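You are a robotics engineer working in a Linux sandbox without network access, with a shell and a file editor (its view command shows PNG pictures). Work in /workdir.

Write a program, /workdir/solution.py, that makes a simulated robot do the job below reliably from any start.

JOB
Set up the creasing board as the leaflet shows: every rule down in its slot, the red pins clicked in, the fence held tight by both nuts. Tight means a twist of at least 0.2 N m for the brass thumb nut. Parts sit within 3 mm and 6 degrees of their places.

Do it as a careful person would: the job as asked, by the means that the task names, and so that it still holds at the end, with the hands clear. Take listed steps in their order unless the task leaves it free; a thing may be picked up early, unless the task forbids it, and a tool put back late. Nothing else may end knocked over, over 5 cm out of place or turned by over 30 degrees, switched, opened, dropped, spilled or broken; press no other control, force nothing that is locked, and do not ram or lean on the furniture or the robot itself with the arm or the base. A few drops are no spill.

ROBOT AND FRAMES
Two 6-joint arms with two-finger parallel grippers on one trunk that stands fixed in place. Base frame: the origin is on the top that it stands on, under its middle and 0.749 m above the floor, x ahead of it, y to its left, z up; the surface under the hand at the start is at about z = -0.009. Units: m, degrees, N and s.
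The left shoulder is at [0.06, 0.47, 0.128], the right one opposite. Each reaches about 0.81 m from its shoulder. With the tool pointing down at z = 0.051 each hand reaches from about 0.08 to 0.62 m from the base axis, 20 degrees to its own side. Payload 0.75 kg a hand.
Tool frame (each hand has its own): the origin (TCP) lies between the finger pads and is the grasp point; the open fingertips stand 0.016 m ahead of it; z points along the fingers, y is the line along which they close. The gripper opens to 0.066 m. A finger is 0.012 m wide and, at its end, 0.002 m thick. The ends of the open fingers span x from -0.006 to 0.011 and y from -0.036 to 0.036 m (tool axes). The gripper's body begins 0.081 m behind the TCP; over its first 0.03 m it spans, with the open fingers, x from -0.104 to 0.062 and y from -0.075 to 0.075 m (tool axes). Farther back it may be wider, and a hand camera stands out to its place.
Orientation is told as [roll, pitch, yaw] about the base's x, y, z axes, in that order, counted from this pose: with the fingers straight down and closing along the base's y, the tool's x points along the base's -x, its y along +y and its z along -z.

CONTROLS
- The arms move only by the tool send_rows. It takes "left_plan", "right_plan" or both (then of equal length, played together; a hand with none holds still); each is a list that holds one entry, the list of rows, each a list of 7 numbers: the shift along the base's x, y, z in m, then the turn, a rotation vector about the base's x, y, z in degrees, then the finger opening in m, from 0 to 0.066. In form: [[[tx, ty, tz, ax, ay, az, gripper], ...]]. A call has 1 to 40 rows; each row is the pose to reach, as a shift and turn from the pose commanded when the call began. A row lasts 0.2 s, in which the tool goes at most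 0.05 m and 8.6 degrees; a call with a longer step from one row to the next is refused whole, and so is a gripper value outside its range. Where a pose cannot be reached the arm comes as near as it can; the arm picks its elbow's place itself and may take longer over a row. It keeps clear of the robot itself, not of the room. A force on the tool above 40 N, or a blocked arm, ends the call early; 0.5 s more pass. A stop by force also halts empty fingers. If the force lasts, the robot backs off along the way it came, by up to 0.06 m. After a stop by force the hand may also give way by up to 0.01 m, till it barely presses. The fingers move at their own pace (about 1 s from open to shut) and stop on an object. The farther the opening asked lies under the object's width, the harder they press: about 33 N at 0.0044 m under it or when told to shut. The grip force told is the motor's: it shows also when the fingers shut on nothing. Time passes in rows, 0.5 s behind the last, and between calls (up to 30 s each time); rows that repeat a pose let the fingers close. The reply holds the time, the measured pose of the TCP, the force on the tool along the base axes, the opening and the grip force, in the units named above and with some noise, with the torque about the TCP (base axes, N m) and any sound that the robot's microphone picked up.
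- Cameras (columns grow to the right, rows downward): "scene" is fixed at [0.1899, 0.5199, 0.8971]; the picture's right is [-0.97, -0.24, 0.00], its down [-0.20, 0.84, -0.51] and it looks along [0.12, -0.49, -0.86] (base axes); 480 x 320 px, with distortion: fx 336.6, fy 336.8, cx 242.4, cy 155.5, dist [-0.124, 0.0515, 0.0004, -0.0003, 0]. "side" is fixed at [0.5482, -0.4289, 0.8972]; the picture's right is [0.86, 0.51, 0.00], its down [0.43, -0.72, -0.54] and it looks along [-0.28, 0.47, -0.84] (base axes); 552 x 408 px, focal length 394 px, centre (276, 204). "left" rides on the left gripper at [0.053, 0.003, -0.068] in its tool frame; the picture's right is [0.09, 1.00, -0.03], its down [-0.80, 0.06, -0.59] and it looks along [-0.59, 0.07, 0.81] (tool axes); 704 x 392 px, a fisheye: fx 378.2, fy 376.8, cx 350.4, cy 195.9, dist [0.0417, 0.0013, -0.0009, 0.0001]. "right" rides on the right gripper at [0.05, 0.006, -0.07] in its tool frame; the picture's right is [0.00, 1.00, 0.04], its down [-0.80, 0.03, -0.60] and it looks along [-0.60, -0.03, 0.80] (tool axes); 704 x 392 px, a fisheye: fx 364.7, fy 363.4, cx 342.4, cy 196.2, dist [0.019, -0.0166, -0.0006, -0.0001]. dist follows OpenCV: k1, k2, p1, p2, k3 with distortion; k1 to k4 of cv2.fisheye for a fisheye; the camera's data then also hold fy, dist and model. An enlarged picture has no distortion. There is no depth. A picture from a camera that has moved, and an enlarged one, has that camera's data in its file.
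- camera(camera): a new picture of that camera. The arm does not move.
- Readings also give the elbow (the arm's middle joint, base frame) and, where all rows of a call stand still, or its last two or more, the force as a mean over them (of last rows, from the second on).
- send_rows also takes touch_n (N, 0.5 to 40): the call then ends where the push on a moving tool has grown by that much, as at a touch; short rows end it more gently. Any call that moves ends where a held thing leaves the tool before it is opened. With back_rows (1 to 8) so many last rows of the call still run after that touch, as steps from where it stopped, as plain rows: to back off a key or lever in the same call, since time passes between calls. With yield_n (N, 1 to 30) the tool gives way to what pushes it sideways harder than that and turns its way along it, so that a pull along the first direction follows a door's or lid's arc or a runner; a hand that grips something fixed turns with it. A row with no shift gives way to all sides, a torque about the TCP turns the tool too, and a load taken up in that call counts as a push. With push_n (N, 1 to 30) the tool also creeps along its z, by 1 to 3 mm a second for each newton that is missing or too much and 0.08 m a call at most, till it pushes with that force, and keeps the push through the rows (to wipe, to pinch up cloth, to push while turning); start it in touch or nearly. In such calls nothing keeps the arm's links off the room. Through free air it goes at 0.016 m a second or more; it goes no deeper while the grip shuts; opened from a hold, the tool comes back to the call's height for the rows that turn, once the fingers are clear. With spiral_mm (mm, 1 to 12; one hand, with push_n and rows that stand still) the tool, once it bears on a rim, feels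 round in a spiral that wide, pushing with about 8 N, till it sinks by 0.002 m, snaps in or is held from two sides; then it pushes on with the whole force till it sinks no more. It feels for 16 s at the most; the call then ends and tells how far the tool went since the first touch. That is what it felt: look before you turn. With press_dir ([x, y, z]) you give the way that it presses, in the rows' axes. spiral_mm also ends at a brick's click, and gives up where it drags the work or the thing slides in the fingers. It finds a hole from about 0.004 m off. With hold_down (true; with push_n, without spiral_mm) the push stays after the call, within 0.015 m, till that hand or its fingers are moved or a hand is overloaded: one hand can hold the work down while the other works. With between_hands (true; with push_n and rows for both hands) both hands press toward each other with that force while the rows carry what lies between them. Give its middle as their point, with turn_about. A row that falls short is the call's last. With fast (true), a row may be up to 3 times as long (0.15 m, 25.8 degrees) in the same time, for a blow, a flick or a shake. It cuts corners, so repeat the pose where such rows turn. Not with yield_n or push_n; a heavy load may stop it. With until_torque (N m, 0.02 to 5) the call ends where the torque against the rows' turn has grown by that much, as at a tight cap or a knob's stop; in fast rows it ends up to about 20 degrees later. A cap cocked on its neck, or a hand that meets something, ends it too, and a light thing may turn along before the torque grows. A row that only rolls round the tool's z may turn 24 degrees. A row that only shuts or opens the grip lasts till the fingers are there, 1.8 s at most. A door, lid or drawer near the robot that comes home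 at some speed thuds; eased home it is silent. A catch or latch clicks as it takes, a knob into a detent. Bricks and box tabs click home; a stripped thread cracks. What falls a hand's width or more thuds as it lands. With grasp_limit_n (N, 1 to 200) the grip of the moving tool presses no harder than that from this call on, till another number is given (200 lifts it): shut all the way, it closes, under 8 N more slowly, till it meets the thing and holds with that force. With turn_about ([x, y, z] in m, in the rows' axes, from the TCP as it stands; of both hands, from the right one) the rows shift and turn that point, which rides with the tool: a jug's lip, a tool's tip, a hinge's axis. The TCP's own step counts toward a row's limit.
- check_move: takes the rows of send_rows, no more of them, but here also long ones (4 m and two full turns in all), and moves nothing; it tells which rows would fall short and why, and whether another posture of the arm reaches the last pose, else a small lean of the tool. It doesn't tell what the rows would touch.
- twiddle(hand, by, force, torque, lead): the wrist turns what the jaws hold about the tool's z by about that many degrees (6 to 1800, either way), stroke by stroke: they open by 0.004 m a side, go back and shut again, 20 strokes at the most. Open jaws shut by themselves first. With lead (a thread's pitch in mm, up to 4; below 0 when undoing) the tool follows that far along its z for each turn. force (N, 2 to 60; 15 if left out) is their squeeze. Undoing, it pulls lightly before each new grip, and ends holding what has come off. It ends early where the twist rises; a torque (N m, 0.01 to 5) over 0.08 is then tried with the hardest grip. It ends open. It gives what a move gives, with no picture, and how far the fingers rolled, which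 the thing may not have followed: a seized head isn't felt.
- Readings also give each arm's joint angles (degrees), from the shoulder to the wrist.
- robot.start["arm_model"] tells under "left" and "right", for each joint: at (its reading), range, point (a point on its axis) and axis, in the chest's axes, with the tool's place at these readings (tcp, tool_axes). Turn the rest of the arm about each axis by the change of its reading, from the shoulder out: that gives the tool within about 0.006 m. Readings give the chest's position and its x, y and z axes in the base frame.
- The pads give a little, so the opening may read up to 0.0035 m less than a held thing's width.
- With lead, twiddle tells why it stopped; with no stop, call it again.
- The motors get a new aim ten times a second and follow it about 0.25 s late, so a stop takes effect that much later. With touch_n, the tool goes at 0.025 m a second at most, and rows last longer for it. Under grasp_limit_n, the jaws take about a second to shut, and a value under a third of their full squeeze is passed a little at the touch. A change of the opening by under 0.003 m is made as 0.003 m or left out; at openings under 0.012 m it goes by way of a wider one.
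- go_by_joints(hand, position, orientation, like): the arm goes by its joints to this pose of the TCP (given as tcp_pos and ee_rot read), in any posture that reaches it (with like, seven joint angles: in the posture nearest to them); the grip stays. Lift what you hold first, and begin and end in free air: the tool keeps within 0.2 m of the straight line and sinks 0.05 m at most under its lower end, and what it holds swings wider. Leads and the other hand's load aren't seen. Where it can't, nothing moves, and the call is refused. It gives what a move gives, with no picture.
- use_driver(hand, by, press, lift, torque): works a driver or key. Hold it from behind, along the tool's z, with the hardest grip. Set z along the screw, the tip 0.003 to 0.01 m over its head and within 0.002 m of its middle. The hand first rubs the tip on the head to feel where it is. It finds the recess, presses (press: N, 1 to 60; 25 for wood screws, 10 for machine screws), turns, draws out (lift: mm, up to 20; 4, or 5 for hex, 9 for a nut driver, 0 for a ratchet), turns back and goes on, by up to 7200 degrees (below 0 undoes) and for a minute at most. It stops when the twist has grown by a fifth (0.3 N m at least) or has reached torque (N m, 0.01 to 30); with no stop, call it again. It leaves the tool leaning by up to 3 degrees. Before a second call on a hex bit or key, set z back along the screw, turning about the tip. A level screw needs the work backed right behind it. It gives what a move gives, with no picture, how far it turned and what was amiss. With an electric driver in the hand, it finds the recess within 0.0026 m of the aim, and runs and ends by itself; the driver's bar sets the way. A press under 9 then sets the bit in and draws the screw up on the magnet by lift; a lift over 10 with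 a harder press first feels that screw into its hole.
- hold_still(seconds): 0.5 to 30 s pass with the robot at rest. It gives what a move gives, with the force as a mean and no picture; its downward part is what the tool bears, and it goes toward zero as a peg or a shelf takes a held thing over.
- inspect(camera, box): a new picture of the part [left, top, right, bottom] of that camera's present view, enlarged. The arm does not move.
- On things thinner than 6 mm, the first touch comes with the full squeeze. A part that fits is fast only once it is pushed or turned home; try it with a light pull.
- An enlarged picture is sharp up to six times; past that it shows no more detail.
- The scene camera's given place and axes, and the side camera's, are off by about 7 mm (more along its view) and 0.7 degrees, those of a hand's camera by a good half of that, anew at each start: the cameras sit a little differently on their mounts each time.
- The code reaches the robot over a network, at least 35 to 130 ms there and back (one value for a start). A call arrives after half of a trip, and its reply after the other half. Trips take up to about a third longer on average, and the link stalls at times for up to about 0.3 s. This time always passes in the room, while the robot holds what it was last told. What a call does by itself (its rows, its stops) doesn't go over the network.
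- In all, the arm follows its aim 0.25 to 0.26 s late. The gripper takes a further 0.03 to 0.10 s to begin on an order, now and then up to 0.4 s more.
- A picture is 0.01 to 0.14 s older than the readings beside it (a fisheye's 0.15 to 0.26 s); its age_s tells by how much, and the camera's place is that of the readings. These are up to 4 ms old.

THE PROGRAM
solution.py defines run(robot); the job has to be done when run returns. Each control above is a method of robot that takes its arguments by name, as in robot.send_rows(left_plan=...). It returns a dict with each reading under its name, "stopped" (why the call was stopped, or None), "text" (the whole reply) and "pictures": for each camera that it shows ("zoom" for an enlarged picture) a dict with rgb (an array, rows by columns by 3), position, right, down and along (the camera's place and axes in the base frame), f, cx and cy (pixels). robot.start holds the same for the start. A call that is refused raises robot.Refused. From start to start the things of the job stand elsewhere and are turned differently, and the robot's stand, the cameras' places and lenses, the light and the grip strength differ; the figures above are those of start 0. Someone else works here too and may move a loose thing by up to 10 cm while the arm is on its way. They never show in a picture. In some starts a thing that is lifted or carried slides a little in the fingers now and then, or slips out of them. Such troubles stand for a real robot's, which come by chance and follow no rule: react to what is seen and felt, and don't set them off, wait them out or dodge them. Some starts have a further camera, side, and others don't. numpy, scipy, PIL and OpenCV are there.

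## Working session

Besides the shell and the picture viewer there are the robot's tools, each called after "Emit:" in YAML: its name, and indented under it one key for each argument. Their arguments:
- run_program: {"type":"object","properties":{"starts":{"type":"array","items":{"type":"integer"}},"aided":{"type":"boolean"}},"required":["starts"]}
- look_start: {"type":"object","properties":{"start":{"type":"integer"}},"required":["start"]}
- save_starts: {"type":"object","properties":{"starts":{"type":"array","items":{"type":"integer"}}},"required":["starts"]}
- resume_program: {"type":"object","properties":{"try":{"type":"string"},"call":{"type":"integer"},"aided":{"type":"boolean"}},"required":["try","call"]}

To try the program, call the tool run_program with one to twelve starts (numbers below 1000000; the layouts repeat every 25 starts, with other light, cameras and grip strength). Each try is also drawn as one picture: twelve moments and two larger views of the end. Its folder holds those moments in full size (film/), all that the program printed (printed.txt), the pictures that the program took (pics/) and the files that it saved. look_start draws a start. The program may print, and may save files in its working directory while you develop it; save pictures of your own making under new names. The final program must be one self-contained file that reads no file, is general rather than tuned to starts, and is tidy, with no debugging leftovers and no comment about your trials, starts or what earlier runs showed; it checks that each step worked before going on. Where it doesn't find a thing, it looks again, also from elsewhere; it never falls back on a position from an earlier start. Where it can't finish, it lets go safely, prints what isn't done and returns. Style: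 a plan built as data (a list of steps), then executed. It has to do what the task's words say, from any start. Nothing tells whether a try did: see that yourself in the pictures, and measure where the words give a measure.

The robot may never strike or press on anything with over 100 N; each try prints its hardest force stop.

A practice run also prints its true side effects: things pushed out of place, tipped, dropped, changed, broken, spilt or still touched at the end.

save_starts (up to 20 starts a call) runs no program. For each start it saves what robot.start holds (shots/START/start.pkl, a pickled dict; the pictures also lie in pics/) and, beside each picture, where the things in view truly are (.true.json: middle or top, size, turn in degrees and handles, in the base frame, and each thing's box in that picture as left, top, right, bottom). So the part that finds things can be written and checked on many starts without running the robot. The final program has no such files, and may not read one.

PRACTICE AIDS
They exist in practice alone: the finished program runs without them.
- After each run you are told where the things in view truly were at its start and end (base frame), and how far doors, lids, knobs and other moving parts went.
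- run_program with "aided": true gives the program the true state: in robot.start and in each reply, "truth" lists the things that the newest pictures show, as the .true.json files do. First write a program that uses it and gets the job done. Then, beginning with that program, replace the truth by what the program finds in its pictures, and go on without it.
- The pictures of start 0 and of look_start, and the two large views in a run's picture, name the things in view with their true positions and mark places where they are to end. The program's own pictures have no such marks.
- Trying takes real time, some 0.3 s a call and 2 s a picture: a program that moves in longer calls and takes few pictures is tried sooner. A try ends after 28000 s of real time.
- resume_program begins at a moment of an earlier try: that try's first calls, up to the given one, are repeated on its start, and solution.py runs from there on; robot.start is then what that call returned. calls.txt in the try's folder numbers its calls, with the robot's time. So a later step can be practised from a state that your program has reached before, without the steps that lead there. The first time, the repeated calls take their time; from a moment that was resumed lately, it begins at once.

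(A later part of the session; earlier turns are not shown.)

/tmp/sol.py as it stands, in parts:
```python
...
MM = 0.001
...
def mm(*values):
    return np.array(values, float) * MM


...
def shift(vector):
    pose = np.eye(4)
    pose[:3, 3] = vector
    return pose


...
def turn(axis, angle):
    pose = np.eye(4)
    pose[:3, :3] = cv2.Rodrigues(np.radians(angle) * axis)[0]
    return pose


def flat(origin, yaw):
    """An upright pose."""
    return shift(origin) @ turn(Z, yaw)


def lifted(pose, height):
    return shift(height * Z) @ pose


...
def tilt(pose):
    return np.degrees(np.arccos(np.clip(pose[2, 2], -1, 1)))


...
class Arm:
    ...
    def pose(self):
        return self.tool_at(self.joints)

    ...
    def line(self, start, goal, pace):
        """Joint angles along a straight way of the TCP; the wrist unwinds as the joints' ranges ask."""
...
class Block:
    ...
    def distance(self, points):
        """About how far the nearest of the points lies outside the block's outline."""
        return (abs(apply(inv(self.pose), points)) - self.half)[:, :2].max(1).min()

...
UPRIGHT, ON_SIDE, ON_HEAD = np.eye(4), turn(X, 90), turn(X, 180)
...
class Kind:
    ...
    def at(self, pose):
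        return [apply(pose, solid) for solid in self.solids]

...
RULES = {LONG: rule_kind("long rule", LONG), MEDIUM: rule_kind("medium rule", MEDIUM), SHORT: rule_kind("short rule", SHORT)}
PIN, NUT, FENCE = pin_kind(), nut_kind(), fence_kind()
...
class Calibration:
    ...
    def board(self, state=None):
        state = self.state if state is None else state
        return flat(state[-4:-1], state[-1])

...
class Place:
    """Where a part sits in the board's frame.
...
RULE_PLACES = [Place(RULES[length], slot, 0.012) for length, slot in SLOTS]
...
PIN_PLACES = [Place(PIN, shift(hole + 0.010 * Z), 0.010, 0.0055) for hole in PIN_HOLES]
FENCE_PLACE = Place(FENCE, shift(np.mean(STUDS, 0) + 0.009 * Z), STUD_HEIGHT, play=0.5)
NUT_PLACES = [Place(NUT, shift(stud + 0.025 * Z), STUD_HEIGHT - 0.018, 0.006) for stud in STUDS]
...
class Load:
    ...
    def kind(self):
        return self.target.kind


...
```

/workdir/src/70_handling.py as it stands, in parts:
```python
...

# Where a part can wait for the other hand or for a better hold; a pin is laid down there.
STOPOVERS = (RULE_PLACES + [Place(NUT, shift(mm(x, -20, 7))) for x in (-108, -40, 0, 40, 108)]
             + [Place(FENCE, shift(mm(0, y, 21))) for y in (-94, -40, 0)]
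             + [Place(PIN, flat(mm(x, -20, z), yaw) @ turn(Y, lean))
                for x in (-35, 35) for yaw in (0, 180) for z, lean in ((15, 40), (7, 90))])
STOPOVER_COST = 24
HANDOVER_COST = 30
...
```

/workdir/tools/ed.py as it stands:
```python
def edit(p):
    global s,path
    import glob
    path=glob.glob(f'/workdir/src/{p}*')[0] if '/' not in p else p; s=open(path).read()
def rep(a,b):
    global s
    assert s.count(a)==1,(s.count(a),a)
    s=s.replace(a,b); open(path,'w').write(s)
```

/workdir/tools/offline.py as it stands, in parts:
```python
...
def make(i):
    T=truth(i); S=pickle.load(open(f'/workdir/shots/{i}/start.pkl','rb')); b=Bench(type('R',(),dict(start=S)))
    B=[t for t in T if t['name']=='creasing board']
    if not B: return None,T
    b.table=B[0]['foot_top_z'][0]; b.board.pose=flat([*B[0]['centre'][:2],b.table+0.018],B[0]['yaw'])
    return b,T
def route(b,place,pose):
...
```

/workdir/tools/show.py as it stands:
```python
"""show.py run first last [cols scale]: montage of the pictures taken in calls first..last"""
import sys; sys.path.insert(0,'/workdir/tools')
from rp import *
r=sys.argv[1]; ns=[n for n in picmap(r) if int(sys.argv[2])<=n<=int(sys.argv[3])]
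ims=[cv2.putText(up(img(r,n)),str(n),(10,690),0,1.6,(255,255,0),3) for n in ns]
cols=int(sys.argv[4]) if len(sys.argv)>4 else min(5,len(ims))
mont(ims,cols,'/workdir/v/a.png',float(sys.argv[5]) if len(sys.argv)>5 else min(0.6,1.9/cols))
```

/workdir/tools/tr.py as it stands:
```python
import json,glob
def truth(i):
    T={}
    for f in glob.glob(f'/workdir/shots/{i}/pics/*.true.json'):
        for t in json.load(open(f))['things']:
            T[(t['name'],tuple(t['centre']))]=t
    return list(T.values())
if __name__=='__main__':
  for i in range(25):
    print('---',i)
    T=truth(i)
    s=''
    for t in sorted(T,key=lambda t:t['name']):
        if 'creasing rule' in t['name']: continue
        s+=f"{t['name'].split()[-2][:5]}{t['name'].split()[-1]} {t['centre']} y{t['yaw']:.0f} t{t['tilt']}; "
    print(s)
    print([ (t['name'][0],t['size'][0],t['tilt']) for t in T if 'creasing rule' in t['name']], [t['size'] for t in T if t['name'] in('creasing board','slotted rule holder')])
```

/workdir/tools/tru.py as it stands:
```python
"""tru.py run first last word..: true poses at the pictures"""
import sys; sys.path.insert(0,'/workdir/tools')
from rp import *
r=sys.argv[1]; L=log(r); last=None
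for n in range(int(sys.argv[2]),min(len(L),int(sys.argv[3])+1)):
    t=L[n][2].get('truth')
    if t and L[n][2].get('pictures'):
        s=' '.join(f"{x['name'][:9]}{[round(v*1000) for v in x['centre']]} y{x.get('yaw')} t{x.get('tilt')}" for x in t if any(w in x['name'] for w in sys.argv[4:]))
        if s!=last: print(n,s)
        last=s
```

Emit:
run_program:
  starts: [103,104,105,107,108,109,111,112,116,117,118,120]
  aided: true

```text
start 103: the program ran to its end; ended at 1937 s after 1447 calls; force stops 0; side effects: none; picture: runs/035_start103/film.png
truly, at the start (base frame, m): creasing board middle [0.224, 0.033, 0.021], turned -176.0 degrees; long creasing rule middle [0.348, 0.299, 0.017], turned 83.0 degrees; long creasing rule middle [0.314, 0.303, 0.017], turned 83.0 degrees; medium creasing rule middle [0.284, 0.337, 0.017], turned 83.0 degrees; medium creasing rule middle [0.243, 0.282, 0.017], turned 83.0 degrees; short creasing rule middle [0.273, 0.248, 0.017], turned -96.0 degrees; short creasing rule middle [0.254, 0.371, 0.017], turned 83.0 degrees; short creasing rule middle [0.218, 0.355, 0.017], turned 83.0 degrees; short creasing rule middle [0.208, 0.276, 0.017], turned 83.0 degrees; blue fence bar middle [0.231, -0.134, 0.007], turned -176.0 degrees; red side pin middle [0.278, -0.19, 0.005], turned -18.0 degrees; brass thumb nut middle [0.005, -0.165, 0.005], turned -7.0 degrees; red side pin middle [0.387, -0.163, 0.005], turned 133.0 degrees; brass thumb nut middle [0.116, -0.18, 0.005], turned 167.0 degrees; creasing board leaflet middle [0.537, 0.048, 0.131], turned -93.0 degrees; slotted rule holder middle [0.28, 0.307, 0.006], turned -97.0 degrees
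truly, at the end (base frame, m): creasing board middle [0.223, 0.032, 0.021], turned -176.0 degrees; long creasing rule middle [0.218, 0.102, 0.016], turned -176.0 degrees; long creasing rule middle [0.226, 0.002, 0.016], turned -176.0 degrees; medium creasing rule middle [0.147, 0.046, 0.016], turned 94.0 degrees; medium creasing rule middle [0.296, 0.058, 0.016], turned 94.0 degrees; short creasing rule middle [0.291, 0.131, 0.016], turned -86.0 degrees; short creasing rule middle [0.302, -0.017, 0.016], turned 94.0 degrees; short creasing rule middle [0.152, -0.028, 0.016], turned 94.0 degrees; short creasing rule middle [0.141, 0.121, 0.016], turned 94.0 degrees; blue fence bar middle [0.23, -0.069, 0.025], turned -176.0 degrees; red side pin middle [0.333, 0.1, 0.021], turned 60.0 degrees; brass thumb nut middle [0.29, -0.065, 0.041], turned -117.0 degrees; red side pin middle [0.339, 0.02, 0.021], turned -146.0 degrees; brass thumb nut middle [0.171, -0.074, 0.041], turned 127.0 degrees; pink layer cake middle [0.282, -0.429, 0.021], turned 89.0 degrees; green coconut cake middle [0.218, -0.427, 0.023], turned 89.0 degrees
Setback: the red pin is no longer where it was
The creasing board is set up.

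start 104: the program ran to its end; ended at 1922 s after 1350 calls; force stops 0; side effects: none; picture: runs/035_start104/film.png
truly, at the start (base frame, m): creasing board middle [0.283, 0.135, 0.016], turned 1.0 degrees; long creasing rule middle [0.446, 0.426, 0.013], turned 103.0 degrees; long creasing rule middle [0.413, 0.419, 0.013], turned 103.0 degrees; medium creasing rule middle [0.373, 0.44, 0.013], turned 103.0 degrees; medium creasing rule middle [0.353, 0.374, 0.013], turned 103.0 degrees; short creasing rule middle [0.393, 0.352, 0.013], turned 103.0 degrees; short creasing rule middle [0.333, 0.461, 0.013], turned 103.0 degrees; short creasing rule middle [0.304, 0.434, 0.013], turned 103.0 degrees; short creasing rule middle [0.323, 0.356, 0.013], turned 103.0 degrees; blue fence bar middle [0.283, -0.224, 0.003], turned -12.0 degrees; red side pin middle [0.289, -0.156, 0.001], turned -113.0 degrees; brass thumb nut middle [0.151, -0.058, 0.001], turned 53.0 degrees; red side pin middle [0.429, -0.086, 0.001], turned 51.0 degrees; brass thumb nut middle [0.207, -0.095, 0.001], turned -87.0 degrees; pin holder middle [0.397, -0.166, 0.003], turned -111.0 degrees; slotted rule holder middle [0.379, 0.411, 0.002], turned -77.0 degrees
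truly, at the end (base frame, m): creasing board middle [0.283, 0.135, 0.016], turned 1.0 degrees; long creasing rule middle [0.282, 0.165, 0.012], turned -179.0 degrees; long creasing rule middle [0.283, 0.065, 0.012], turned -179.0 degrees; medium creasing rule middle [0.358, 0.116, 0.012], turned 91.0 degrees; medium creasing rule middle [0.208, 0.114, 0.012], turned 91.0 degrees; short creasing rule middle [0.357, 0.19, 0.012], turned 91.0 degrees; short creasing rule middle [0.358, 0.042, 0.012], turned 91.0 degrees; short creasing rule middle [0.209, 0.04, 0.012], turned 91.0 degrees; short creasing rule middle [0.207, 0.189, 0.012], turned 91.0 degrees; blue fence bar middle [0.281, 0.238, 0.021], turned -179.0 degrees; red side pin middle [0.167, 0.154, 0.017], turned 177.0 degrees; brass thumb nut middle [0.222, 0.236, 0.037], turned 31.0 degrees; red side pin middle [0.168, 0.074, 0.017], turned -164.0 degrees; brass thumb nut middle [0.342, 0.237, 0.037], turned -64.0 degrees; green coconut cake middle [0.238, -0.402, 0.018], turned 89.0 degrees; pink layer cake middle [0.304, -0.4, 0.017], turned 89.0 degrees
Setback: the left arm: stopped in row 6 (left hand): the held thing left the tool; the commanded pose is now the measured one
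The creasing board is set up.

start 105: the program ran to its end; ended at 1989 s after 1399 calls; force stops 0; side effects: none; picture: runs/035_start105/film.png
truly, at the start (base frame, m): creasing board middle [0.305, -0.014, 0.017], turned 156.0 degrees; long creasing rule middle [0.489, 0.298, 0.013], turned 62.0 degrees; long creasing rule middle [0.46, 0.314, 0.013], turned 62.0 degrees; medium creasing rule middle [0.444, 0.357, 0.013], turned 62.0 degrees; medium creasing rule middle [0.385, 0.32, 0.013], turned 62.0 degrees; short creasing rule middle [0.401, 0.278, 0.013], turned -119.0 degrees; short creasing rule middle [0.428, 0.399, 0.013], turned 62.0 degrees; short creasing rule middle [0.389, 0.398, 0.013], turned 62.0 degrees; short creasing rule middle [0.351, 0.327, 0.013], turned 62.0 degrees; blue fence bar middle [0.604, -0.267, 0.003], turned -24.0 degrees; red side pin middle [0.28, -0.307, 0.001], turned -88.0 degrees; brass thumb nut middle [0.105, -0.206, 0.001], turned 128.0 degrees; red side pin middle [0.38, -0.259, 0.017], turned 75.0 degrees; brass thumb nut middle [0.222, -0.236, 0.001], turned -164.0 degrees; pin holder middle [0.355, -0.263, 0.003], turned -80.0 degrees; slotted rule holder middle [0.429, 0.33, 0.002], turned -118.0 degrees
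truly, at the end (base frame, m): creasing board middle [0.305, -0.014, 0.017], turned 156.0 degrees; long creasing rule middle [0.333, 0.05, 0.012], turned 156.0 degrees; long creasing rule middle [0.292, -0.041, 0.012], turned 156.0 degrees; medium creasing rule middle [0.244, 0.034, 0.012], turned -114.0 degrees; medium creasing rule middle [0.381, -0.026, 0.012], turned 66.0 degrees; short creasing rule middle [0.274, 0.102, 0.012], turned -114.0 degrees; short creasing rule middle [0.411, 0.042, 0.012], turned -114.0 degrees; short creasing rule middle [0.214, -0.033, 0.012], turned -114.0 degrees; short creasing rule middle [0.352, -0.093, 0.012], turned 66.0 degrees; blue fence bar middle [0.263, -0.108, 0.021], turned 156.0 degrees; red side pin middle [0.434, -0.006, 0.017], turned -146.0 degrees; brass thumb nut middle [0.209, -0.083, 0.037], turned 94.0 degrees; red side pin middle [0.402, -0.079, 0.017], turned -65.0 degrees; brass thumb nut middle [0.318, -0.132, 0.037], turned -174.0 degrees; pink layer cake middle [0.303, -0.445, 0.017], turned 110.0 degrees; green coconut cake middle [0.254, -0.48, 0.019], turned 83.0 degrees
The creasing board is set up.

start 107: the program ran to its end; ended at 1984 s after 1513 calls; force stops 0; side effects: none; picture: runs/035_start107/film.png
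truly, at the start (base frame, m): creasing board middle [0.348, 0.114, 0.016], turned -86.0 degrees; long creasing rule middle [0.362, 0.398, 0.012], turned 87.0 degrees; long creasing rule middle [0.328, 0.4, 0.012], turned 87.0 degrees; medium creasing rule middle [0.296, 0.432, 0.012], turned 87.0 degrees; medium creasing rule middle [0.259, 0.374, 0.012], turned 87.0 degrees; short creasing rule middle [0.291, 0.342, 0.012], turned 87.0 degrees; short creasing rule middle [0.264, 0.464, 0.012], turned 87.0 degrees; short creasing rule middle [0.229, 0.446, 0.012], turned 87.0 degrees; short creasing rule middle [0.224, 0.366, 0.012], turned 87.0 degrees; blue fence bar middle [0.321, -0.097, 0.003], turned 16.0 degrees; red side pin middle [0.395, -0.259, 0.001], turned -97.0 degrees; brass thumb nut middle [0.217, -0.191, 0.001], turned -39.0 degrees; red side pin middle [0.492, -0.119, 0.001], turned -98.0 degrees; brass thumb nut middle [0.286, -0.156, 0.001], turned 11.0 degrees; pink layer cake middle [0.372, -0.44, 0.017], turned 95.0 degrees; pink layer cake middle [0.362, -0.517, 0.017], turned 96.0 degrees
truly, at the end (base frame, m): creasing board middle [0.347, 0.115, 0.016], turned -85.0 degrees; long creasing rule middle [0.277, 0.109, 0.011], turned 95.0 degrees; long creasing rule middle [0.377, 0.118, 0.011], turned 95.0 degrees; medium creasing rule middle [0.321, 0.188, 0.011], turned -175.0 degrees; medium creasing rule middle [0.334, 0.038, 0.011], turned -175.0 degrees; short creasing rule middle [0.395, 0.194, 0.011], turned -175.0 degrees; short creasing rule middle [0.247, 0.182, 0.011], turned -175.0 degrees; short creasing rule middle [0.26, 0.032, 0.011], turned -175.0 degrees; short creasing rule middle [0.408, 0.044, 0.011], turned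 -175.0 degrees; blue fence bar middle [0.449, 0.123, 0.021], turned -85.0 degrees; red side pin middle [0.278, 0.225, 0.017], turned -144.0 degrees; brass thumb nut middle [0.454, 0.064, 0.037], turned -28.0 degrees; red side pin middle [0.357, 0.231, 0.017], turned -154.0 degrees; brass thumb nut middle [0.444, 0.183, 0.036], turned 65.0 degrees; green coconut cake middle [0.301, -0.382, 0.018], turned 95.0 degrees; green coconut cake middle [0.306, -0.449, 0.018], turned 95.0 degrees
Setback: the right arm: stopped in row 4 (right hand): the held thing left the tool; the commanded pose is now the measured one
The creasing board is set up.

start 108: the program ran to its end; ended at 547 s after 334 calls; force stops 0; side effects: none; picture: runs/035_start108/film.png
truly, at the start (base frame, m): creasing board middle [0.325, 0.143, 0.016], turned -86.0 degrees; long creasing rule middle [0.389, 0.407, 0.013], turned 92.0 degrees; long creasing rule middle [0.355, 0.406, 0.013], turned 92.0 degrees; medium creasing rule middle [0.32, 0.435, 0.013], turned 92.0 degrees; medium creasing rule middle [0.287, 0.374, 0.013], turned -88.0 degrees; short creasing rule middle [0.323, 0.345, 0.013], turned 92.0 degrees; short creasing rule middle [0.285, 0.464, 0.013], turned 92.0 degrees; short creasing rule middle [0.252, 0.443, 0.013], turned 92.0 degrees; short creasing rule middle [0.254, 0.363, 0.013], turned 92.0 degrees; blue fence bar middle [0.317, -0.035, 0.003], turned 7.0 degrees; red side pin middle [0.359, -0.243, 0.001], turned -140.0 degrees; brass thumb nut middle [0.24, -0.116, 0.001], turned 8.0 degrees; red side pin middle [0.395, -0.171, 0.001], turned 37.0 degrees; brass thumb nut middle [0.221, -0.162, 0.001], turned -179.0 degrees; pin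 holder middle [0.367, -0.123, 0.003], turned -67.0 degrees; slotted rule holder middle [0.32, 0.405, 0.002], turned -88.0 degrees
truly, at the end (base frame, m): creasing board middle [0.325, 0.143, 0.016], turned -86.0 degrees; long creasing rule middle [0.255, 0.138, 0.012], turned 95.0 degrees; long creasing rule middle [0.371, 0.404, 0.011], turned 92.0 degrees; medium creasing rule middle [0.319, 0.434, 0.013], turned 92.0 degrees; medium creasing rule middle [0.287, 0.373, 0.013], turned -88.0 degrees; short creasing rule middle [0.322, 0.344, 0.013], turned 92.0 degrees; short creasing rule middle [0.284, 0.463, 0.013], turned 92.0 degrees; short creasing rule middle [0.251, 0.442, 0.013], turned 92.0 degrees; short creasing rule middle [0.253, 0.362, 0.013], turned 92.0 degrees; blue fence bar middle [0.317, -0.035, 0.003], turned 7.0 degrees; red side pin middle [0.359, -0.243, 0.001], turned -140.0 degrees; brass thumb nut middle [0.24, -0.116, 0.001], turned 8.0 degrees; red side pin middle [0.395, -0.171, 0.001], turned 37.0 degrees; brass thumb nut middle [0.221, -0.162, 0.001], turned -179.0 degrees; green coconut cake middle [0.273, -0.428, 0.018], turned 99.0 degrees; green coconut cake middle [0.264, -0.362, 0.018], turned 99.0 degrees
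Setback: the left arm: stopped in row 4 (left hand): the held thing left the tool; the commanded pose is now the measured one
Setback: the long rule is no longer where it was
Setback: no hand can get at the long rule
Setback: no hand can get at the long rule
Setback: no hand can get at the long rule
Setback: no hand can get at the long rule
Setback: no hand can get at the long rule
Setback: no hand can get at the long rule
Setback: no hand can get at the long rule
Setback: no hand can get at the long rule
Setback: no hand can get at the long rule
Setback: no hand can get at the long rule
Setback: no hand can get at the long rule
Setback: no hand can get at the long rule
Setback: no hand can get at the long rule
Setback: no hand can get at the long rule
Setback: no hand can get at the long rule
Setback: no hand can get at the long rule
Not done: the long rules down in their slots; the medium rules down in their slots; the short rules down in their slots; the red pins clicked in; the fence on its studs; both thumb nuts tight

start 109: the program ran to its end; ended at 2092 s after 1526 calls; force stops 0; side effects: none; picture: runs/035_start109/film.png
truly, at the start (base frame, m): creasing board middle [0.271, 0.107, 0.02], turned -89.0 degrees; long creasing rule middle [0.366, 0.424, 0.016], turned 96.0 degrees; long creasing rule middle [0.332, 0.421, 0.016], turned 96.0 degrees; medium creasing rule middle [0.296, 0.447, 0.016], turned 96.0 degrees; medium creasing rule middle [0.268, 0.384, 0.016], turned 96.0 degrees; short creasing rule middle [0.304, 0.357, 0.016], turned -85.0 degrees; short creasing rule middle [0.259, 0.473, 0.016], turned 96.0 degrees; short creasing rule middle [0.226, 0.45, 0.016], turned -84.0 degrees; short creasing rule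 middle [0.235, 0.371, 0.016], turned 96.0 degrees; blue fence bar middle [0.314, -0.075, 0.007], turned 4.0 degrees; red side pin middle [0.331, -0.117, 0.005], turned -110.0 degrees; brass thumb nut middle [0.233, -0.156, 0.005], turned -139.0 degrees; red side pin middle [0.454, -0.109, 0.005], turned -51.0 degrees; brass thumb nut middle [0.309, -0.286, 0.005], turned 39.0 degrees; brown cocoa cake middle [0.364, -0.447, 0.022], turned 91.0 degrees; yellow cherry cake middle [0.427, -0.443, 0.022], turned 91.0 degrees
truly, at the end (base frame, m): creasing board middle [0.271, 0.108, 0.02], turned -88.0 degrees; long creasing rule middle [0.301, 0.109, 0.015], turned 92.0 degrees; long creasing rule middle [0.201, 0.105, 0.015], turned 92.0 degrees; medium creasing rule middle [0.249, 0.182, 0.015], turned -178.0 degrees; medium creasing rule middle [0.253, 0.032, 0.015], turned -178.0 degrees; short creasing rule middle [0.322, 0.184, 0.015], turned 2.0 degrees; short creasing rule middle [0.327, 0.034, 0.015], turned -178.0 degrees; short creasing rule middle [0.179, 0.03, 0.015], turned 2.0 degrees; short creasing rule middle [0.174, 0.18, 0.015], turned -178.0 degrees; blue fence bar middle [0.373, 0.111, 0.025], turned 91.0 degrees; red side pin middle [0.288, 0.223, 0.021], turned -134.0 degrees; brass thumb nut middle [0.375, 0.051, 0.041], turned -59.0 degrees; red side pin middle [0.208, 0.221, 0.021], turned -147.0 degrees; brass thumb nut middle [0.371, 0.171, 0.04], turned 89.0 degrees; green coconut cake middle [0.245, -0.407, 0.022], turned 88.0 degrees; pink layer cake middle [0.321, -0.408, 0.021], turned 53.0 degrees
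The creasing board is set up.

start 111: the program ran to its end; ended at 1947 s after 1462 calls; force stops 0; side effects: none; picture: runs/035_start111/film.png
truly, at the start (base frame, m): creasing board middle [0.335, 0.093, 0.013], turned -88.0 degrees; long creasing rule middle [0.428, 0.369, 0.01], turned 92.0 degrees; long creasing rule middle [0.394, 0.368, 0.01], turned 92.0 degrees; medium creasing rule middle [0.359, 0.396, 0.01], turned 92.0 degrees; medium creasing rule middle [0.328, 0.335, 0.01], turned 92.0 degrees; short creasing rule middle [0.363, 0.306, 0.01], turned 92.0 degrees; short creasing rule middle [0.324, 0.425, 0.01], turned 92.0 degrees; short creasing rule middle [0.291, 0.404, 0.01], turned 92.0 degrees; short creasing rule middle [0.294, 0.324, 0.01], turned 92.0 degrees; blue fence bar middle [0.298, -0.094, 0.0], turned -179.0 degrees; red side pin middle [0.384, -0.15, -0.002], turned 166.0 degrees; brass thumb nut middle [0.274, -0.214, -0.002], turned 27.0 degrees; red side pin middle [0.486, -0.232, -0.002], turned 16.0 degrees; brass thumb nut middle [0.15, -0.204, -0.002], turned -132.0 degrees; pin holder middle [0.401, -0.228, 0.0], turned -132.0 degrees; slotted rule holder middle [0.36, 0.366, -0.001], turned -88.0 degrees
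truly, at the end (base frame, m): creasing board middle [0.335, 0.094, 0.013], turned -88.0 degrees; long creasing rule middle [0.365, 0.096, 0.009], turned 92.0 degrees; long creasing rule middle [0.265, 0.092, 0.009], turned 92.0 degrees; medium creasing rule middle [0.313, 0.168, 0.009], turned -178.0 degrees; medium creasing rule middle [0.318, 0.019, 0.009], turned -178.0 degrees; short creasing rule middle [0.387, 0.171, 0.009], turned -178.0 degrees; short creasing rule middle [0.391, 0.021, 0.009], turned 2.0 degrees; short creasing rule middle [0.243, 0.016, 0.009], turned -178.0 degrees; short creasing rule middle [0.239, 0.166, 0.009], turned -178.0 degrees; blue fence bar middle [0.438, 0.097, 0.018], turned 92.0 degrees; red side pin middle [0.271, 0.207, 0.014], turned 77.0 degrees; brass thumb nut middle [0.435, 0.158, 0.034], turned 91.0 degrees; red side pin middle [0.351, 0.21, 0.014], turned -136.0 degrees; brass thumb nut middle [0.439, 0.038, 0.034], turned -117.0 degrees; pink layer cake middle [0.285, -0.39, 0.014], turned 88.0 degrees; pink layer cake middle [0.284, -0.453, 0.014], turned 88.0 degrees
Setback: the red pin is no longer where it was
The creasing board is set up.

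start 112: the program ran to its end; ended at 1924 s after 1417 calls; force stops 0; side effects: none; picture: runs/035_start112/film.png
truly, at the start (base frame, m): creasing board middle [0.28, 0.106, 0.021], turned -92.0 degrees; long creasing rule middle [0.338, 0.353, 0.018], turned 85.0 degrees; long creasing rule middle [0.304, 0.356, 0.018], turned 85.0 degrees; medium creasing rule middle [0.273, 0.388, 0.018], turned 85.0 degrees; medium creasing rule middle [0.234, 0.331, 0.018], turned 85.0 degrees; short creasing rule middle [0.265, 0.299, 0.018], turned 85.0 degrees; short creasing rule middle [0.241, 0.421, 0.018], turned 85.0 degrees; short creasing rule middle [0.206, 0.404, 0.018], turned 85.0 degrees; short creasing rule middle [0.199, 0.324, 0.018], turned 85.0 degrees; blue fence bar middle [0.338, -0.095, 0.008], turned -8.0 degrees; red side pin middle [0.28, -0.269, 0.006], turned 36.0 degrees; brass thumb nut middle [0.157, -0.183, 0.006], turned -124.0 degrees; red side pin middle [0.432, -0.201, 0.006], turned -45.0 degrees; brass thumb nut middle [0.203, -0.259, 0.006], turned 153.0 degrees; pin holder middle [0.339, -0.18, 0.008], turned -101.0 degrees; slotted rule holder middle [0.27, 0.358, 0.007], turned -95.0 degrees
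truly, at the end (base frame, m): creasing board middle [0.28, 0.106, 0.021], turned -92.0 degrees; long creasing rule middle [0.309, 0.105, 0.017], turned 88.0 degrees; long creasing rule middle [0.21, 0.108, 0.017], turned 88.0 degrees; medium creasing rule middle [0.262, 0.182, 0.017], turned 178.0 degrees; medium creasing rule middle [0.258, 0.032, 0.017], turned 178.0 degrees; short creasing rule middle [0.336, 0.18, 0.017], turned 178.0 degrees; short creasing rule middle [0.332, 0.03, 0.017], turned 178.0 degrees; short creasing rule middle [0.183, 0.034, 0.017], turned 178.0 degrees; short creasing rule middle [0.188, 0.184, 0.017], turned 179.0 degrees; blue fence bar middle [0.382, 0.103, 0.026], turned 89.0 degrees; red side pin middle [0.303, 0.221, 0.022], turned -155.0 degrees; brass thumb nut middle [0.38, 0.044, 0.042], turned -149.0 degrees; red side pin middle [0.223, 0.223, 0.022], turned -160.0 degrees; brass thumb nut middle [0.383, 0.164, 0.042], turned 177.0 degrees; pink layer cake middle [0.269, -0.41, 0.022], turned 89.0 degrees; brown cocoa cake middle [0.332, -0.411, 0.023], turned 89.0 degrees
Setback: the left arm: stopped in row 1 (left hand): the held thing left the tool; the commanded pose is now the measured one
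Setback: the thumb nut is no longer where it was
The creasing board is set up.

start 116: the program ran to its end; ended at 1927 s after 1415 calls; force stops 0; side effects: none; picture: runs/035_start116/film.png
truly, at the start (base frame, m): creasing board middle [0.282, 0.114, 0.022], turned -92.0 degrees; long creasing rule middle [0.471, 0.453, 0.018], turned 109.0 degrees; long creasing rule middle [0.439, 0.442, 0.018], turned 109.0 degrees; medium creasing rule middle [0.397, 0.459, 0.018], turned 109.0 degrees; medium creasing rule middle [0.385, 0.391, 0.018], turned 109.0 degrees; short creasing rule middle [0.427, 0.374, 0.018], turned 109.0 degrees; short creasing rule middle [0.355, 0.476, 0.018], turned 109.0 degrees; short creasing rule middle [0.33, 0.446, 0.018], turned 109.0 degrees; short creasing rule middle [0.356, 0.37, 0.018], turned 109.0 degrees; blue fence bar middle [0.468, -0.192, 0.008], turned 92.0 degrees; red side pin middle [0.356, -0.21, 0.006], turned -155.0 degrees; brass thumb nut middle [0.209, -0.111, 0.006], turned 84.0 degrees; red side pin middle [0.371, -0.099, 0.006], turned 131.0 degrees; brass thumb nut middle [0.065, -0.104, 0.006], turned -75.0 degrees; pin holder middle [0.325, -0.146, 0.008], turned -67.0 degrees; slotted rule holder middle [0.407, 0.43, 0.007], turned -71.0 degrees
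truly, at the end (base frame, m): creasing board middle [0.282, 0.114, 0.022], turned -92.0 degrees; long creasing rule middle [0.312, 0.114, 0.017], turned 88.0 degrees; long creasing rule middle [0.212, 0.116, 0.017], turned 88.0 degrees; medium creasing rule middle [0.263, 0.19, 0.017], turned 178.0 degrees; medium creasing rule middle [0.26, 0.04, 0.017], turned 178.0 degrees; short creasing rule middle [0.338, 0.188, 0.017], turned 179.0 degrees; short creasing rule middle [0.334, 0.038, 0.017], turned 178.0 degrees; short creasing rule middle [0.186, 0.042, 0.017], turned 178.0 degrees; short creasing rule middle [0.19, 0.192, 0.017], turned 178.0 degrees; blue fence bar middle [0.384, 0.111, 0.026], turned 89.0 degrees; red side pin middle [0.225, 0.231, 0.022], turned -152.0 degrees; brass thumb nut middle [0.382, 0.052, 0.042], turned 90.0 degrees; red side pin middle [0.305, 0.229, 0.022], turned 114.0 degrees; brass thumb nut middle [0.385, 0.172, 0.042], turned 89.0 degrees; pink layer cake middle [0.288, -0.384, 0.022], turned 89.0 degrees; pink layer cake middle [0.288, -0.447, 0.022], turned 89.0 degrees
Setback: the fingers do not get down beside the red pin
The creasing board is set up.

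start 117: the program ran to its end; ended at 2028 s after 1416 calls; force stops 0; side effects: none; picture: runs/035_start117/film.png
truly, at the start (base frame, m): creasing board middle [0.324, 0.153, 0.014], turned 93.0 degrees; long creasing rule middle [0.431, 0.417, 0.01], turned 74.0 degrees; long creasing rule middle [0.398, 0.426, 0.01], turned 74.0 degrees; medium creasing rule middle [0.374, 0.464, 0.01], turned 74.0 degrees; medium creasing rule middle [0.324, 0.416, 0.01], turned 74.0 degrees; short creasing rule middle [0.349, 0.378, 0.01], turned 74.0 degrees; short creasing rule middle [0.349, 0.502, 0.01], turned 74.0 degrees; short creasing rule middle [0.311, 0.492, 0.01], turned 74.0 degrees; short creasing rule middle [0.289, 0.415, 0.01], turned 74.0 degrees; blue fence bar middle [0.327, -0.035, 0.0], turned 12.0 degrees; red side pin middle [0.323, -0.136, -0.002], turned 175.0 degrees; brass thumb nut middle [0.203, -0.092, -0.002], turned 34.0 degrees; red side pin middle [0.454, -0.106, -0.002], turned -127.0 degrees; brass thumb nut middle [0.223, -0.213, -0.002], turned 108.0 degrees; yellow cherry cake middle [0.42, -0.451, 0.016], turned 90.0 degrees; brown cocoa cake middle [0.355, -0.455, 0.016], turned 90.0 degrees
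truly, at the end (base frame, m): creasing board middle [0.324, 0.153, 0.014], turned 93.0 degrees; long creasing rule middle [0.394, 0.156, 0.009], turned -87.0 degrees; long creasing rule middle [0.294, 0.152, 0.009], turned -87.0 degrees; medium creasing rule middle [0.341, 0.229, 0.009], turned 3.0 degrees; medium creasing rule middle [0.347, 0.079, 0.009], turned 3.0 degrees; short creasing rule middle [0.415, 0.232, 0.009], turned -177.0 degrees; short creasing rule middle [0.267, 0.225, 0.009], turned 3.0 degrees; short creasing rule middle [0.422, 0.082, 0.009], turned 3.0 degrees; short creasing rule middle [0.274, 0.075, 0.009], turned 3.0 degrees; blue fence bar middle [0.223, 0.149, 0.018], turned -88.0 degrees; red side pin middle [0.389, 0.041, 0.014], turned -147.0 degrees; brass thumb nut middle [0.22, 0.208, 0.034], turned 60.0 degrees; red side pin middle [0.309, 0.037, 0.014], turned -150.0 degrees; brass thumb nut middle [0.225, 0.088, 0.034], turned 80.0 degrees; pink layer cake middle [0.278, -0.407, 0.014], turned 102.0 degrees; green coconut cake middle [0.224, -0.39, 0.016], turned 90.0 degrees
Setback: the left arm: stopped in row 15 (left hand): the held thing left the tool; the commanded pose is now the measured one
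Setback: the fingers do not get down beside the long rule
Setback: the long rule is no longer where it was
Setback: the fingers do not get down beside the long rule
The creasing board is set up.

start 118: the program ran to its end; ended at 1880 s after 1363 calls; force stops 0; side effects: none; picture: runs/035_start118/film.png
truly, at the start (base frame, m): creasing board middle [0.306, 0.086, 0.014], turned -92.0 degrees; long creasing rule middle [0.39, 0.372, 0.011], turned 85.0 degrees; long creasing rule middle [0.356, 0.375, 0.011], turned 85.0 degrees; medium creasing rule middle [0.325, 0.408, 0.011], turned 85.0 degrees; medium creasing rule middle [0.285, 0.351, 0.011], turned -95.0 degrees; short creasing rule middle [0.317, 0.318, 0.011], turned 85.0 degrees; short creasing rule middle [0.294, 0.441, 0.011], turned 85.0 degrees; short creasing rule middle [0.258, 0.424, 0.011], turned 85.0 degrees; short creasing rule middle [0.251, 0.344, 0.011], turned 85.0 degrees; blue fence bar middle [0.31, -0.108, 0.001], turned -177.0 degrees; red side pin middle [0.306, -0.257, -0.001], turned 26.0 degrees; brass thumb nut middle [0.12, -0.183, -0.001], turned -169.0 degrees; red side pin middle [0.523, -0.193, -0.001], turned -105.0 degrees; brass thumb nut middle [0.187, -0.254, -0.001], turned 29.0 degrees; pin holder middle [0.413, -0.202, 0.001], turned -99.0 degrees; slotted rule holder middle [0.322, 0.378, 0.0], turned -95.0 degrees
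truly, at the end (base frame, m): creasing board middle [0.306, 0.086, 0.014], turned -92.0 degrees; long creasing rule middle [0.336, 0.085, 0.01], turned 88.0 degrees; long creasing rule middle [0.236, 0.088, 0.01], turned 88.0 degrees; medium creasing rule middle [0.289, 0.162, 0.01], turned 178.0 degrees; medium creasing rule middle [0.283, 0.012, 0.01], turned -2.0 degrees; short creasing rule middle [0.363, 0.159, 0.01], turned 178.0 degrees; short creasing rule middle [0.215, 0.164, 0.01], turned 178.0 degrees; short creasing rule middle [0.209, 0.015, 0.01], turned 178.0 degrees; short creasing rule middle [0.357, 0.009, 0.01], turned 178.0 degrees; blue fence bar middle [0.408, 0.082, 0.019], turned -92.0 degrees; red side pin middle [0.25, 0.203, 0.015], turned -137.0 degrees; brass thumb nut middle [0.405, 0.023, 0.035], turned 151.0 degrees; red side pin middle [0.33, 0.2, 0.015], turned -127.0 degrees; brass thumb nut middle [0.41, 0.142, 0.035], turned 59.0 degrees; pink layer cake middle [0.302, -0.378, 0.015], turned 108.0 degrees; green coconut cake middle [0.236, -0.378, 0.016], turned 113.0 degrees
Setback: the fence is no longer where it was
The creasing board is set up.

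start 120: the program ran to its end; ended at 1919 s after 1422 calls; force stops 0; side effects: none; picture: runs/035_start120/film.png
truly, at the start (base frame, m): creasing board middle [0.304, 0.059, 0.013], turned -80.0 degrees; long creasing rule middle [0.343, 0.409, 0.009], turned 126.0 degrees; long creasing rule middle [0.316, 0.389, 0.009], turned 126.0 degrees; medium creasing rule middle [0.271, 0.393, 0.009], turned 126.0 degrees; medium creasing rule middle [0.279, 0.325, 0.009], turned 126.0 degrees; short creasing rule middle [0.324, 0.321, 0.009], turned 126.0 degrees; short creasing rule middle [0.226, 0.398, 0.009], turned 126.0 degrees; short creasing rule middle [0.21, 0.361, 0.009], turned 126.0 degrees; short creasing rule middle [0.257, 0.297, 0.009], turned 126.0 degrees; blue fence bar middle [0.291, -0.121, -0.001], turned 15.0 degrees; red side pin middle [0.303, -0.163, -0.003], turned 44.0 degrees; brass thumb nut middle [0.1, -0.136, -0.003], turned -106.0 degrees; red side pin middle [0.413, -0.133, -0.003], turned 144.0 degrees; brass thumb nut middle [0.317, -0.308, -0.003], turned -90.0 degrees; slotted rule holder middle [0.288, 0.369, -0.002], turned -54.0 degrees; pin holder middle [0.38, -0.233, -0.001], turned -45.0 degrees
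truly, at the end (base frame, m): creasing board middle [0.304, 0.059, 0.013], turned -80.0 degrees; long creasing rule middle [0.333, 0.064, 0.008], turned 100.0 degrees; long creasing rule middle [0.235, 0.048, 0.008], turned 100.0 degrees; medium creasing rule middle [0.297, -0.018, 0.008], turned -170.0 degrees; medium creasing rule middle [0.271, 0.13, 0.008], turned -170.0 degrees; short creasing rule middle [0.344, 0.142, 0.008], turned -170.0 degrees; short creasing rule middle [0.224, -0.03, 0.008], turned -170.0 degrees; short creasing rule middle [0.37, -0.006, 0.008], turned 10.0 degrees; short creasing rule middle [0.199, 0.118, 0.008], turned -170.0 degrees; blue fence bar middle [0.405, 0.076, 0.017], turned 99.0 degrees; brass thumb nut middle [0.414, 0.017, 0.033], turned -172.0 degrees; red side pin middle [0.226, 0.163, 0.013], turned -161.0 degrees; brass thumb nut middle [0.394, 0.135, 0.033], turned -52.0 degrees; pink layer cake middle [0.274, -0.434, 0.013], turned 95.0 degrees; green coconut cake middle [0.211, -0.44, 0.015], turned 95.0 degrees; brown cocoa cake middle [0.337, -0.428, 0.015], turned 95.0 degrees
The creasing board is set up.
```

```bash
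cd /workdir; grep -v "creep\|track" runs/035_start108/dbg.txt | awk '$1>=118 && $1<=200' | cut -c1-150; cd tools; python3 show.py 035_start108 140 175 5; python3 tru.py 035_start108 130 180 long
```

```text
 119 crest long rule 16.274998 1.50 [ 0.2 -1.5 -3. ]
 119 height long rule inf
 119 leg 1.28 left 0 place
 121 crest long rule 30.197 1.50 [ 0.2 -3.  -3. ]
 131 close 1.00 [-1.06  0.27 -1.74 -0.24  0.06  0.1 ]
 148 INSERT long rule 0 0.09
 158 crest long rule 16.753359 -0.30 [-0.2  -1.5  -0.75]
 158 height long rule -0.00
 158 STEP long rule
 164 stereo long rule [1.7  1.4  0.87] 0.75 [372.32 403.95  10.85] tilt 91.46
 164 height long rule inf
 164 TROUBLE no hand can get at the long rule
 175 stereo long rule [1.46 1.43 1.36] 0.71 [371.73 403.49  11.55] tilt 90.71
 175 height long rule inf
 175 TROUBLE no hand can get at the long rule
 186 stereo long rule [1.7  1.4  1.27] 0.76 [372.11 403.91  11.19] tilt 91.64
 186 height long rule inf
 186 TROUBLE no hand can get at the long rule
 197 stereo long rule [1.71 1.38 0.88] 0.75 [372.28 403.75  11.37] tilt 92.49
 197 height long rule inf
 197 TROUBLE no hand can get at the long rule
134 long crea[257, 140, 60] y95.0 t0 long crea[371, 404, 11] y92.0 t90
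154 long crea[255, 138, 12] y95.0 t0 long crea[371, 404, 11] y92.0 t90
```

View /workdir/v/a.png

```text
The path /workdir/v/a.png does not exist. Please provide a valid path.
```

```bash
cd /workdir && grep -v "creep\|track" runs/035_start108/dbg.txt | awk '$1>=68 && $1<=119' | cut -c1-150; cd tools; python3 show.py 035_start108 90 125 5; python3 tru.py 035_start108 70 130 long; ls ../v
```

```text
  72 crest long rule 29.132887 -0.30 [ 1.4  -0.75 -0.75]
  72 STEP long rule
  78 crest long rule 26.505947 -0.10 [ 1.4  -0.75 -0.75]
  78 height long rule inf
  78 leg 1.27 left 0 place
  80 crest long rule 28.284458 0.10 [ 1.4  -2.25  0.  ]
  91 close 1.00 [ 0.27  0.85 -1.74 -0.07 -0.2   0.06]
  93    STOP stopped in row 4 (left hand): the held thing left the tool; the commanded pose is now the measured one
  93 TROUBLE the left arm: stopped in row 4 (left hand): the held thing left the tool; the commanded pose is now the measured one
 105 stereo long rule [1.56 1.24 1.09] 0.60 [372.04 403.66  12.13] tilt 92.74
 105 height long rule inf
 105 leg 121.36 left 15 place
 107 hover 12 0.41 [ 0.06  0.34 -0.01  0.    0.   -0.03]
 107 TROUBLE the long rule is no longer where it was
 119 crest long rule 16.274998 1.50 [ 0.2 -1.5 -3. ]
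 119 height long rule inf
 119 leg 1.28 left 0 place
70 long crea[389, 407, 13] y92.0 t4 long crea[355, 406, 13] y92.0 t4
101 long crea[388, 406, 13] y92.0 t0 long crea[371, 403, 11] y92.0 t90
b.png
bfit.pkl
```

```bash
cd /workdir/tools; python3 show.py 035_start108 90 125 5
```

```text
(no output)
```

View /workdir/v/a.png

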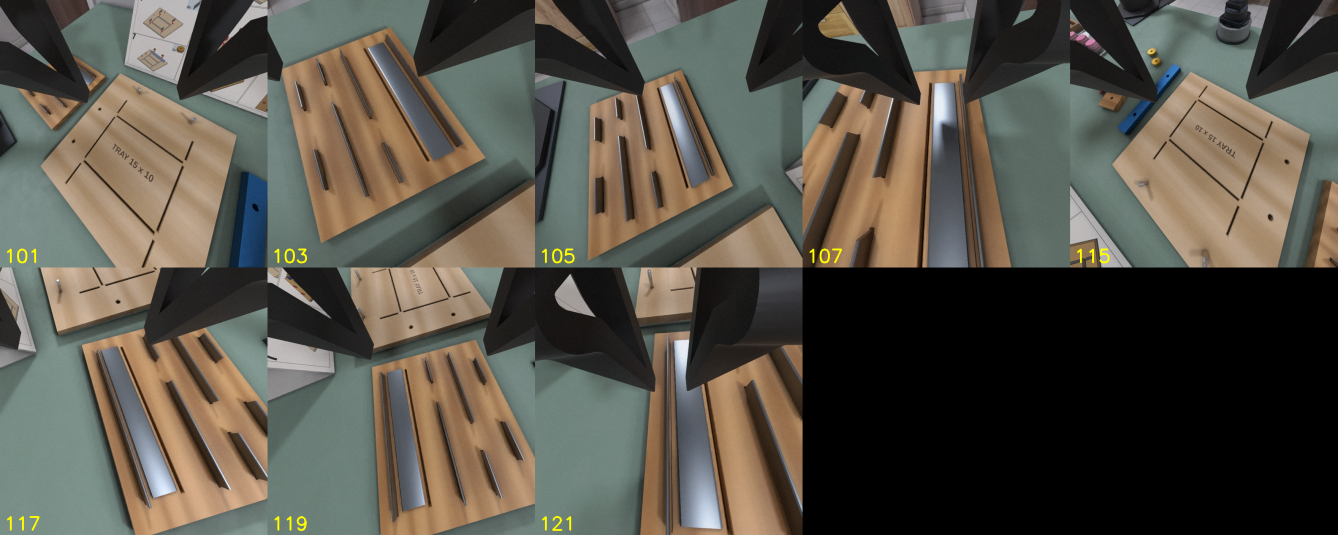

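```bash
cd /workdir/tools && python3 - <<'E'
from ed import *
edit('70')
rep('''# Where a part can wait for the other hand or for a better hold; a pin is laid down there.
STOPOVERS = (RULE_PLACES + [Place(NUT, shift(mm(x, -20, 7))) for x in (-108, -40, 0, 40, 108)]
             + [Place(FENCE, shift(mm(0, y, 21))) for y in (-94, -40, 0)]
             + [Place(PIN, flat(mm(x, -20, z), yaw) @ turn(Y, lean))
                for x in (-35, 35) for yaw in (0, 180) for z, lean in ((15, 40), (7, 90))])
''','''# Where on the board a part can wait for the other hand or for a better hold; rules and pins lie there.
FREE_SPOTS = [flat(mm(x, y, 0), yaw) for x, y, yaw in ((0, -20, 0), (0, 66, 0), (0, -98, 0), (-106, -20, 90), (106, -20, 90))]
STOPOVERS = (RULE_PLACES
             + [Place(kind, lifted(spot, MM) @ ON_SIDE) for kind in RULES.values() for spot in FREE_SPOTS]
             + [Place(PIN, lifted(spot, height) @ turn(Z, yaw) @ turn(Y, lean))
                for spot in FREE_SPOTS for yaw in (-90, 90) for height, lean in ((0.015, 40), (0.007, 90))]
             + [Place(FENCE, shift(mm(0, y, 21))) for y in (-94, -40, 0)]
             + [Place(NUT, lifted(spot, 0.007)) for spot in FREE_SPOTS])
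''')
E
cat > _d.py <<'E'
"""feasibility after drops"""
from offline import *
bad=[]; n=0
for i in map(int,sys.argv[1:]):
    rng=np.random.default_rng(i); b,T=make(i); t0=time.time()
    hc=np.mean([t['centre'] for t in T if 'rule' in t['name']],0); line=[]
    for name,places,rests in (('long creasing rule',RULE_PLACES[:2],[ON_SIDE]*2),('medium creasing rule',RULE_PLACES[2:4],[ON_SIDE]*2),('short creasing rule',RULE_PLACES[4:],[ON_SIDE]),('red side pin',PIN_PLACES,[ON_SIDE,ON_SIDE,ON_HEAD]),('blue fence bar',[FENCE_PLACE],[UPRIGHT,ON_SIDE]*2),('brass thumb nut',NUT_PLACES,[UPRIGHT,ON_HEAD,ON_SIDE])):
        things=[t for t in T if t['name']==name]
        for place,t in zip(sorted(places,key=lambda p:-norm((b.board.pose@p.pose)[:3,3]-hc)),things):
            for rest in rests:
                a,c=np.array(t['centre']),(b.board.pose@place.pose)[:3,3]; p=a+(c-a)*np.clip(rng.uniform(-.2,1.3),0,1)+rng.normal(size=3)*0.025; p[2]=0
                P=flat(p,rng.uniform(0,360))@rest
                P=lifted(P,b.table+0.018*(b.board.distance(p[None])<0)-np.vstack(place.kind.at(P))[:,2].min())
                r=route(b,place,P); n+=1
                if r[-2:].isupper(): line.append(f'{name[:6]} t{tilt(P):.0f} {(p[:2]*1000).round()} {r}')
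            b.filled.append(place)
    print(i,round(time.time()-t0),' | '.join(line),flush=True)
print(n)
E
(timeout 560 python3 _d.py 0 1 2 3 4 5 6 7 8 9 10 11 12 > /tmp/h1.txt 2>&1 &  timeout 560 python3 _d.py 13 14 15 16 17 18 19 20 21 22 23 24 > /tmp/h2.txt 2>&1; wait); cat /tmp/h1.txt /tmp/h2.txt
```

```text
0 19 
1 18 
numpy/_core/fromnumeric.py:3860: RuntimeWarning: Mean of empty slice.
  return _methods._mean(a, axis=axis, dtype=dtype,
numpy/_core/_methods.py:144: RuntimeWarning: invalid value encountered in scalar divide
  ret = ret.dtype.type(ret / rcount)
Traceback (most recent call last):
  File "/workdir/tools/_d.py", line 9, in <module>
    for place,t in zip(sorted(places,key=lambda p:-norm((b.board.pose@p.pose)[:3,3]-hc)),things):
                       ~~~~~~^^^^^^^^^^^^^^^^^^^^^^^^^^^^^^^^^^^^^^^^^^^^^^^^^^^^^^^^^^^
  File "/workdir/tools/_d.py", line 9, in <lambda>
    for place,t in zip(sorted(places,key=lambda p:-norm((b.board.pose@p.pose)[:3,3]-hc)),things):
                                                         ^^^^^^^
AttributeError: 'NoneType' object has no attribute 'board'
13 18 
numpy/_core/fromnumeric.py:3860: RuntimeWarning: Mean of empty slice.
  return _methods._mean(a, axis=axis, dtype=dtype,
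numpy/_core/_methods.py:144: RuntimeWarning: invalid value encountered in scalar divide
  ret = ret.dtype.type(ret / rcount)
Traceback (most recent call last):
  File "/workdir/tools/_d.py", line 9, in <module>
    for place,t in zip(sorted(places,key=lambda p:-norm((b.board.pose@p.pose)[:3,3]-hc)),things):
                       ~~~~~~^^^^^^^^^^^^^^^^^^^^^^^^^^^^^^^^^^^^^^^^^^^^^^^^^^^^^^^^^^^
  File "/workdir/tools/_d.py", line 9, in <lambda>
    for place,t in zip(sorted(places,key=lambda p:-norm((b.board.pose@p.pose)[:3,3]-hc)),things):
                                                         ^^^^^^^
AttributeError: 'NoneType' object has no attribute 'board'
```

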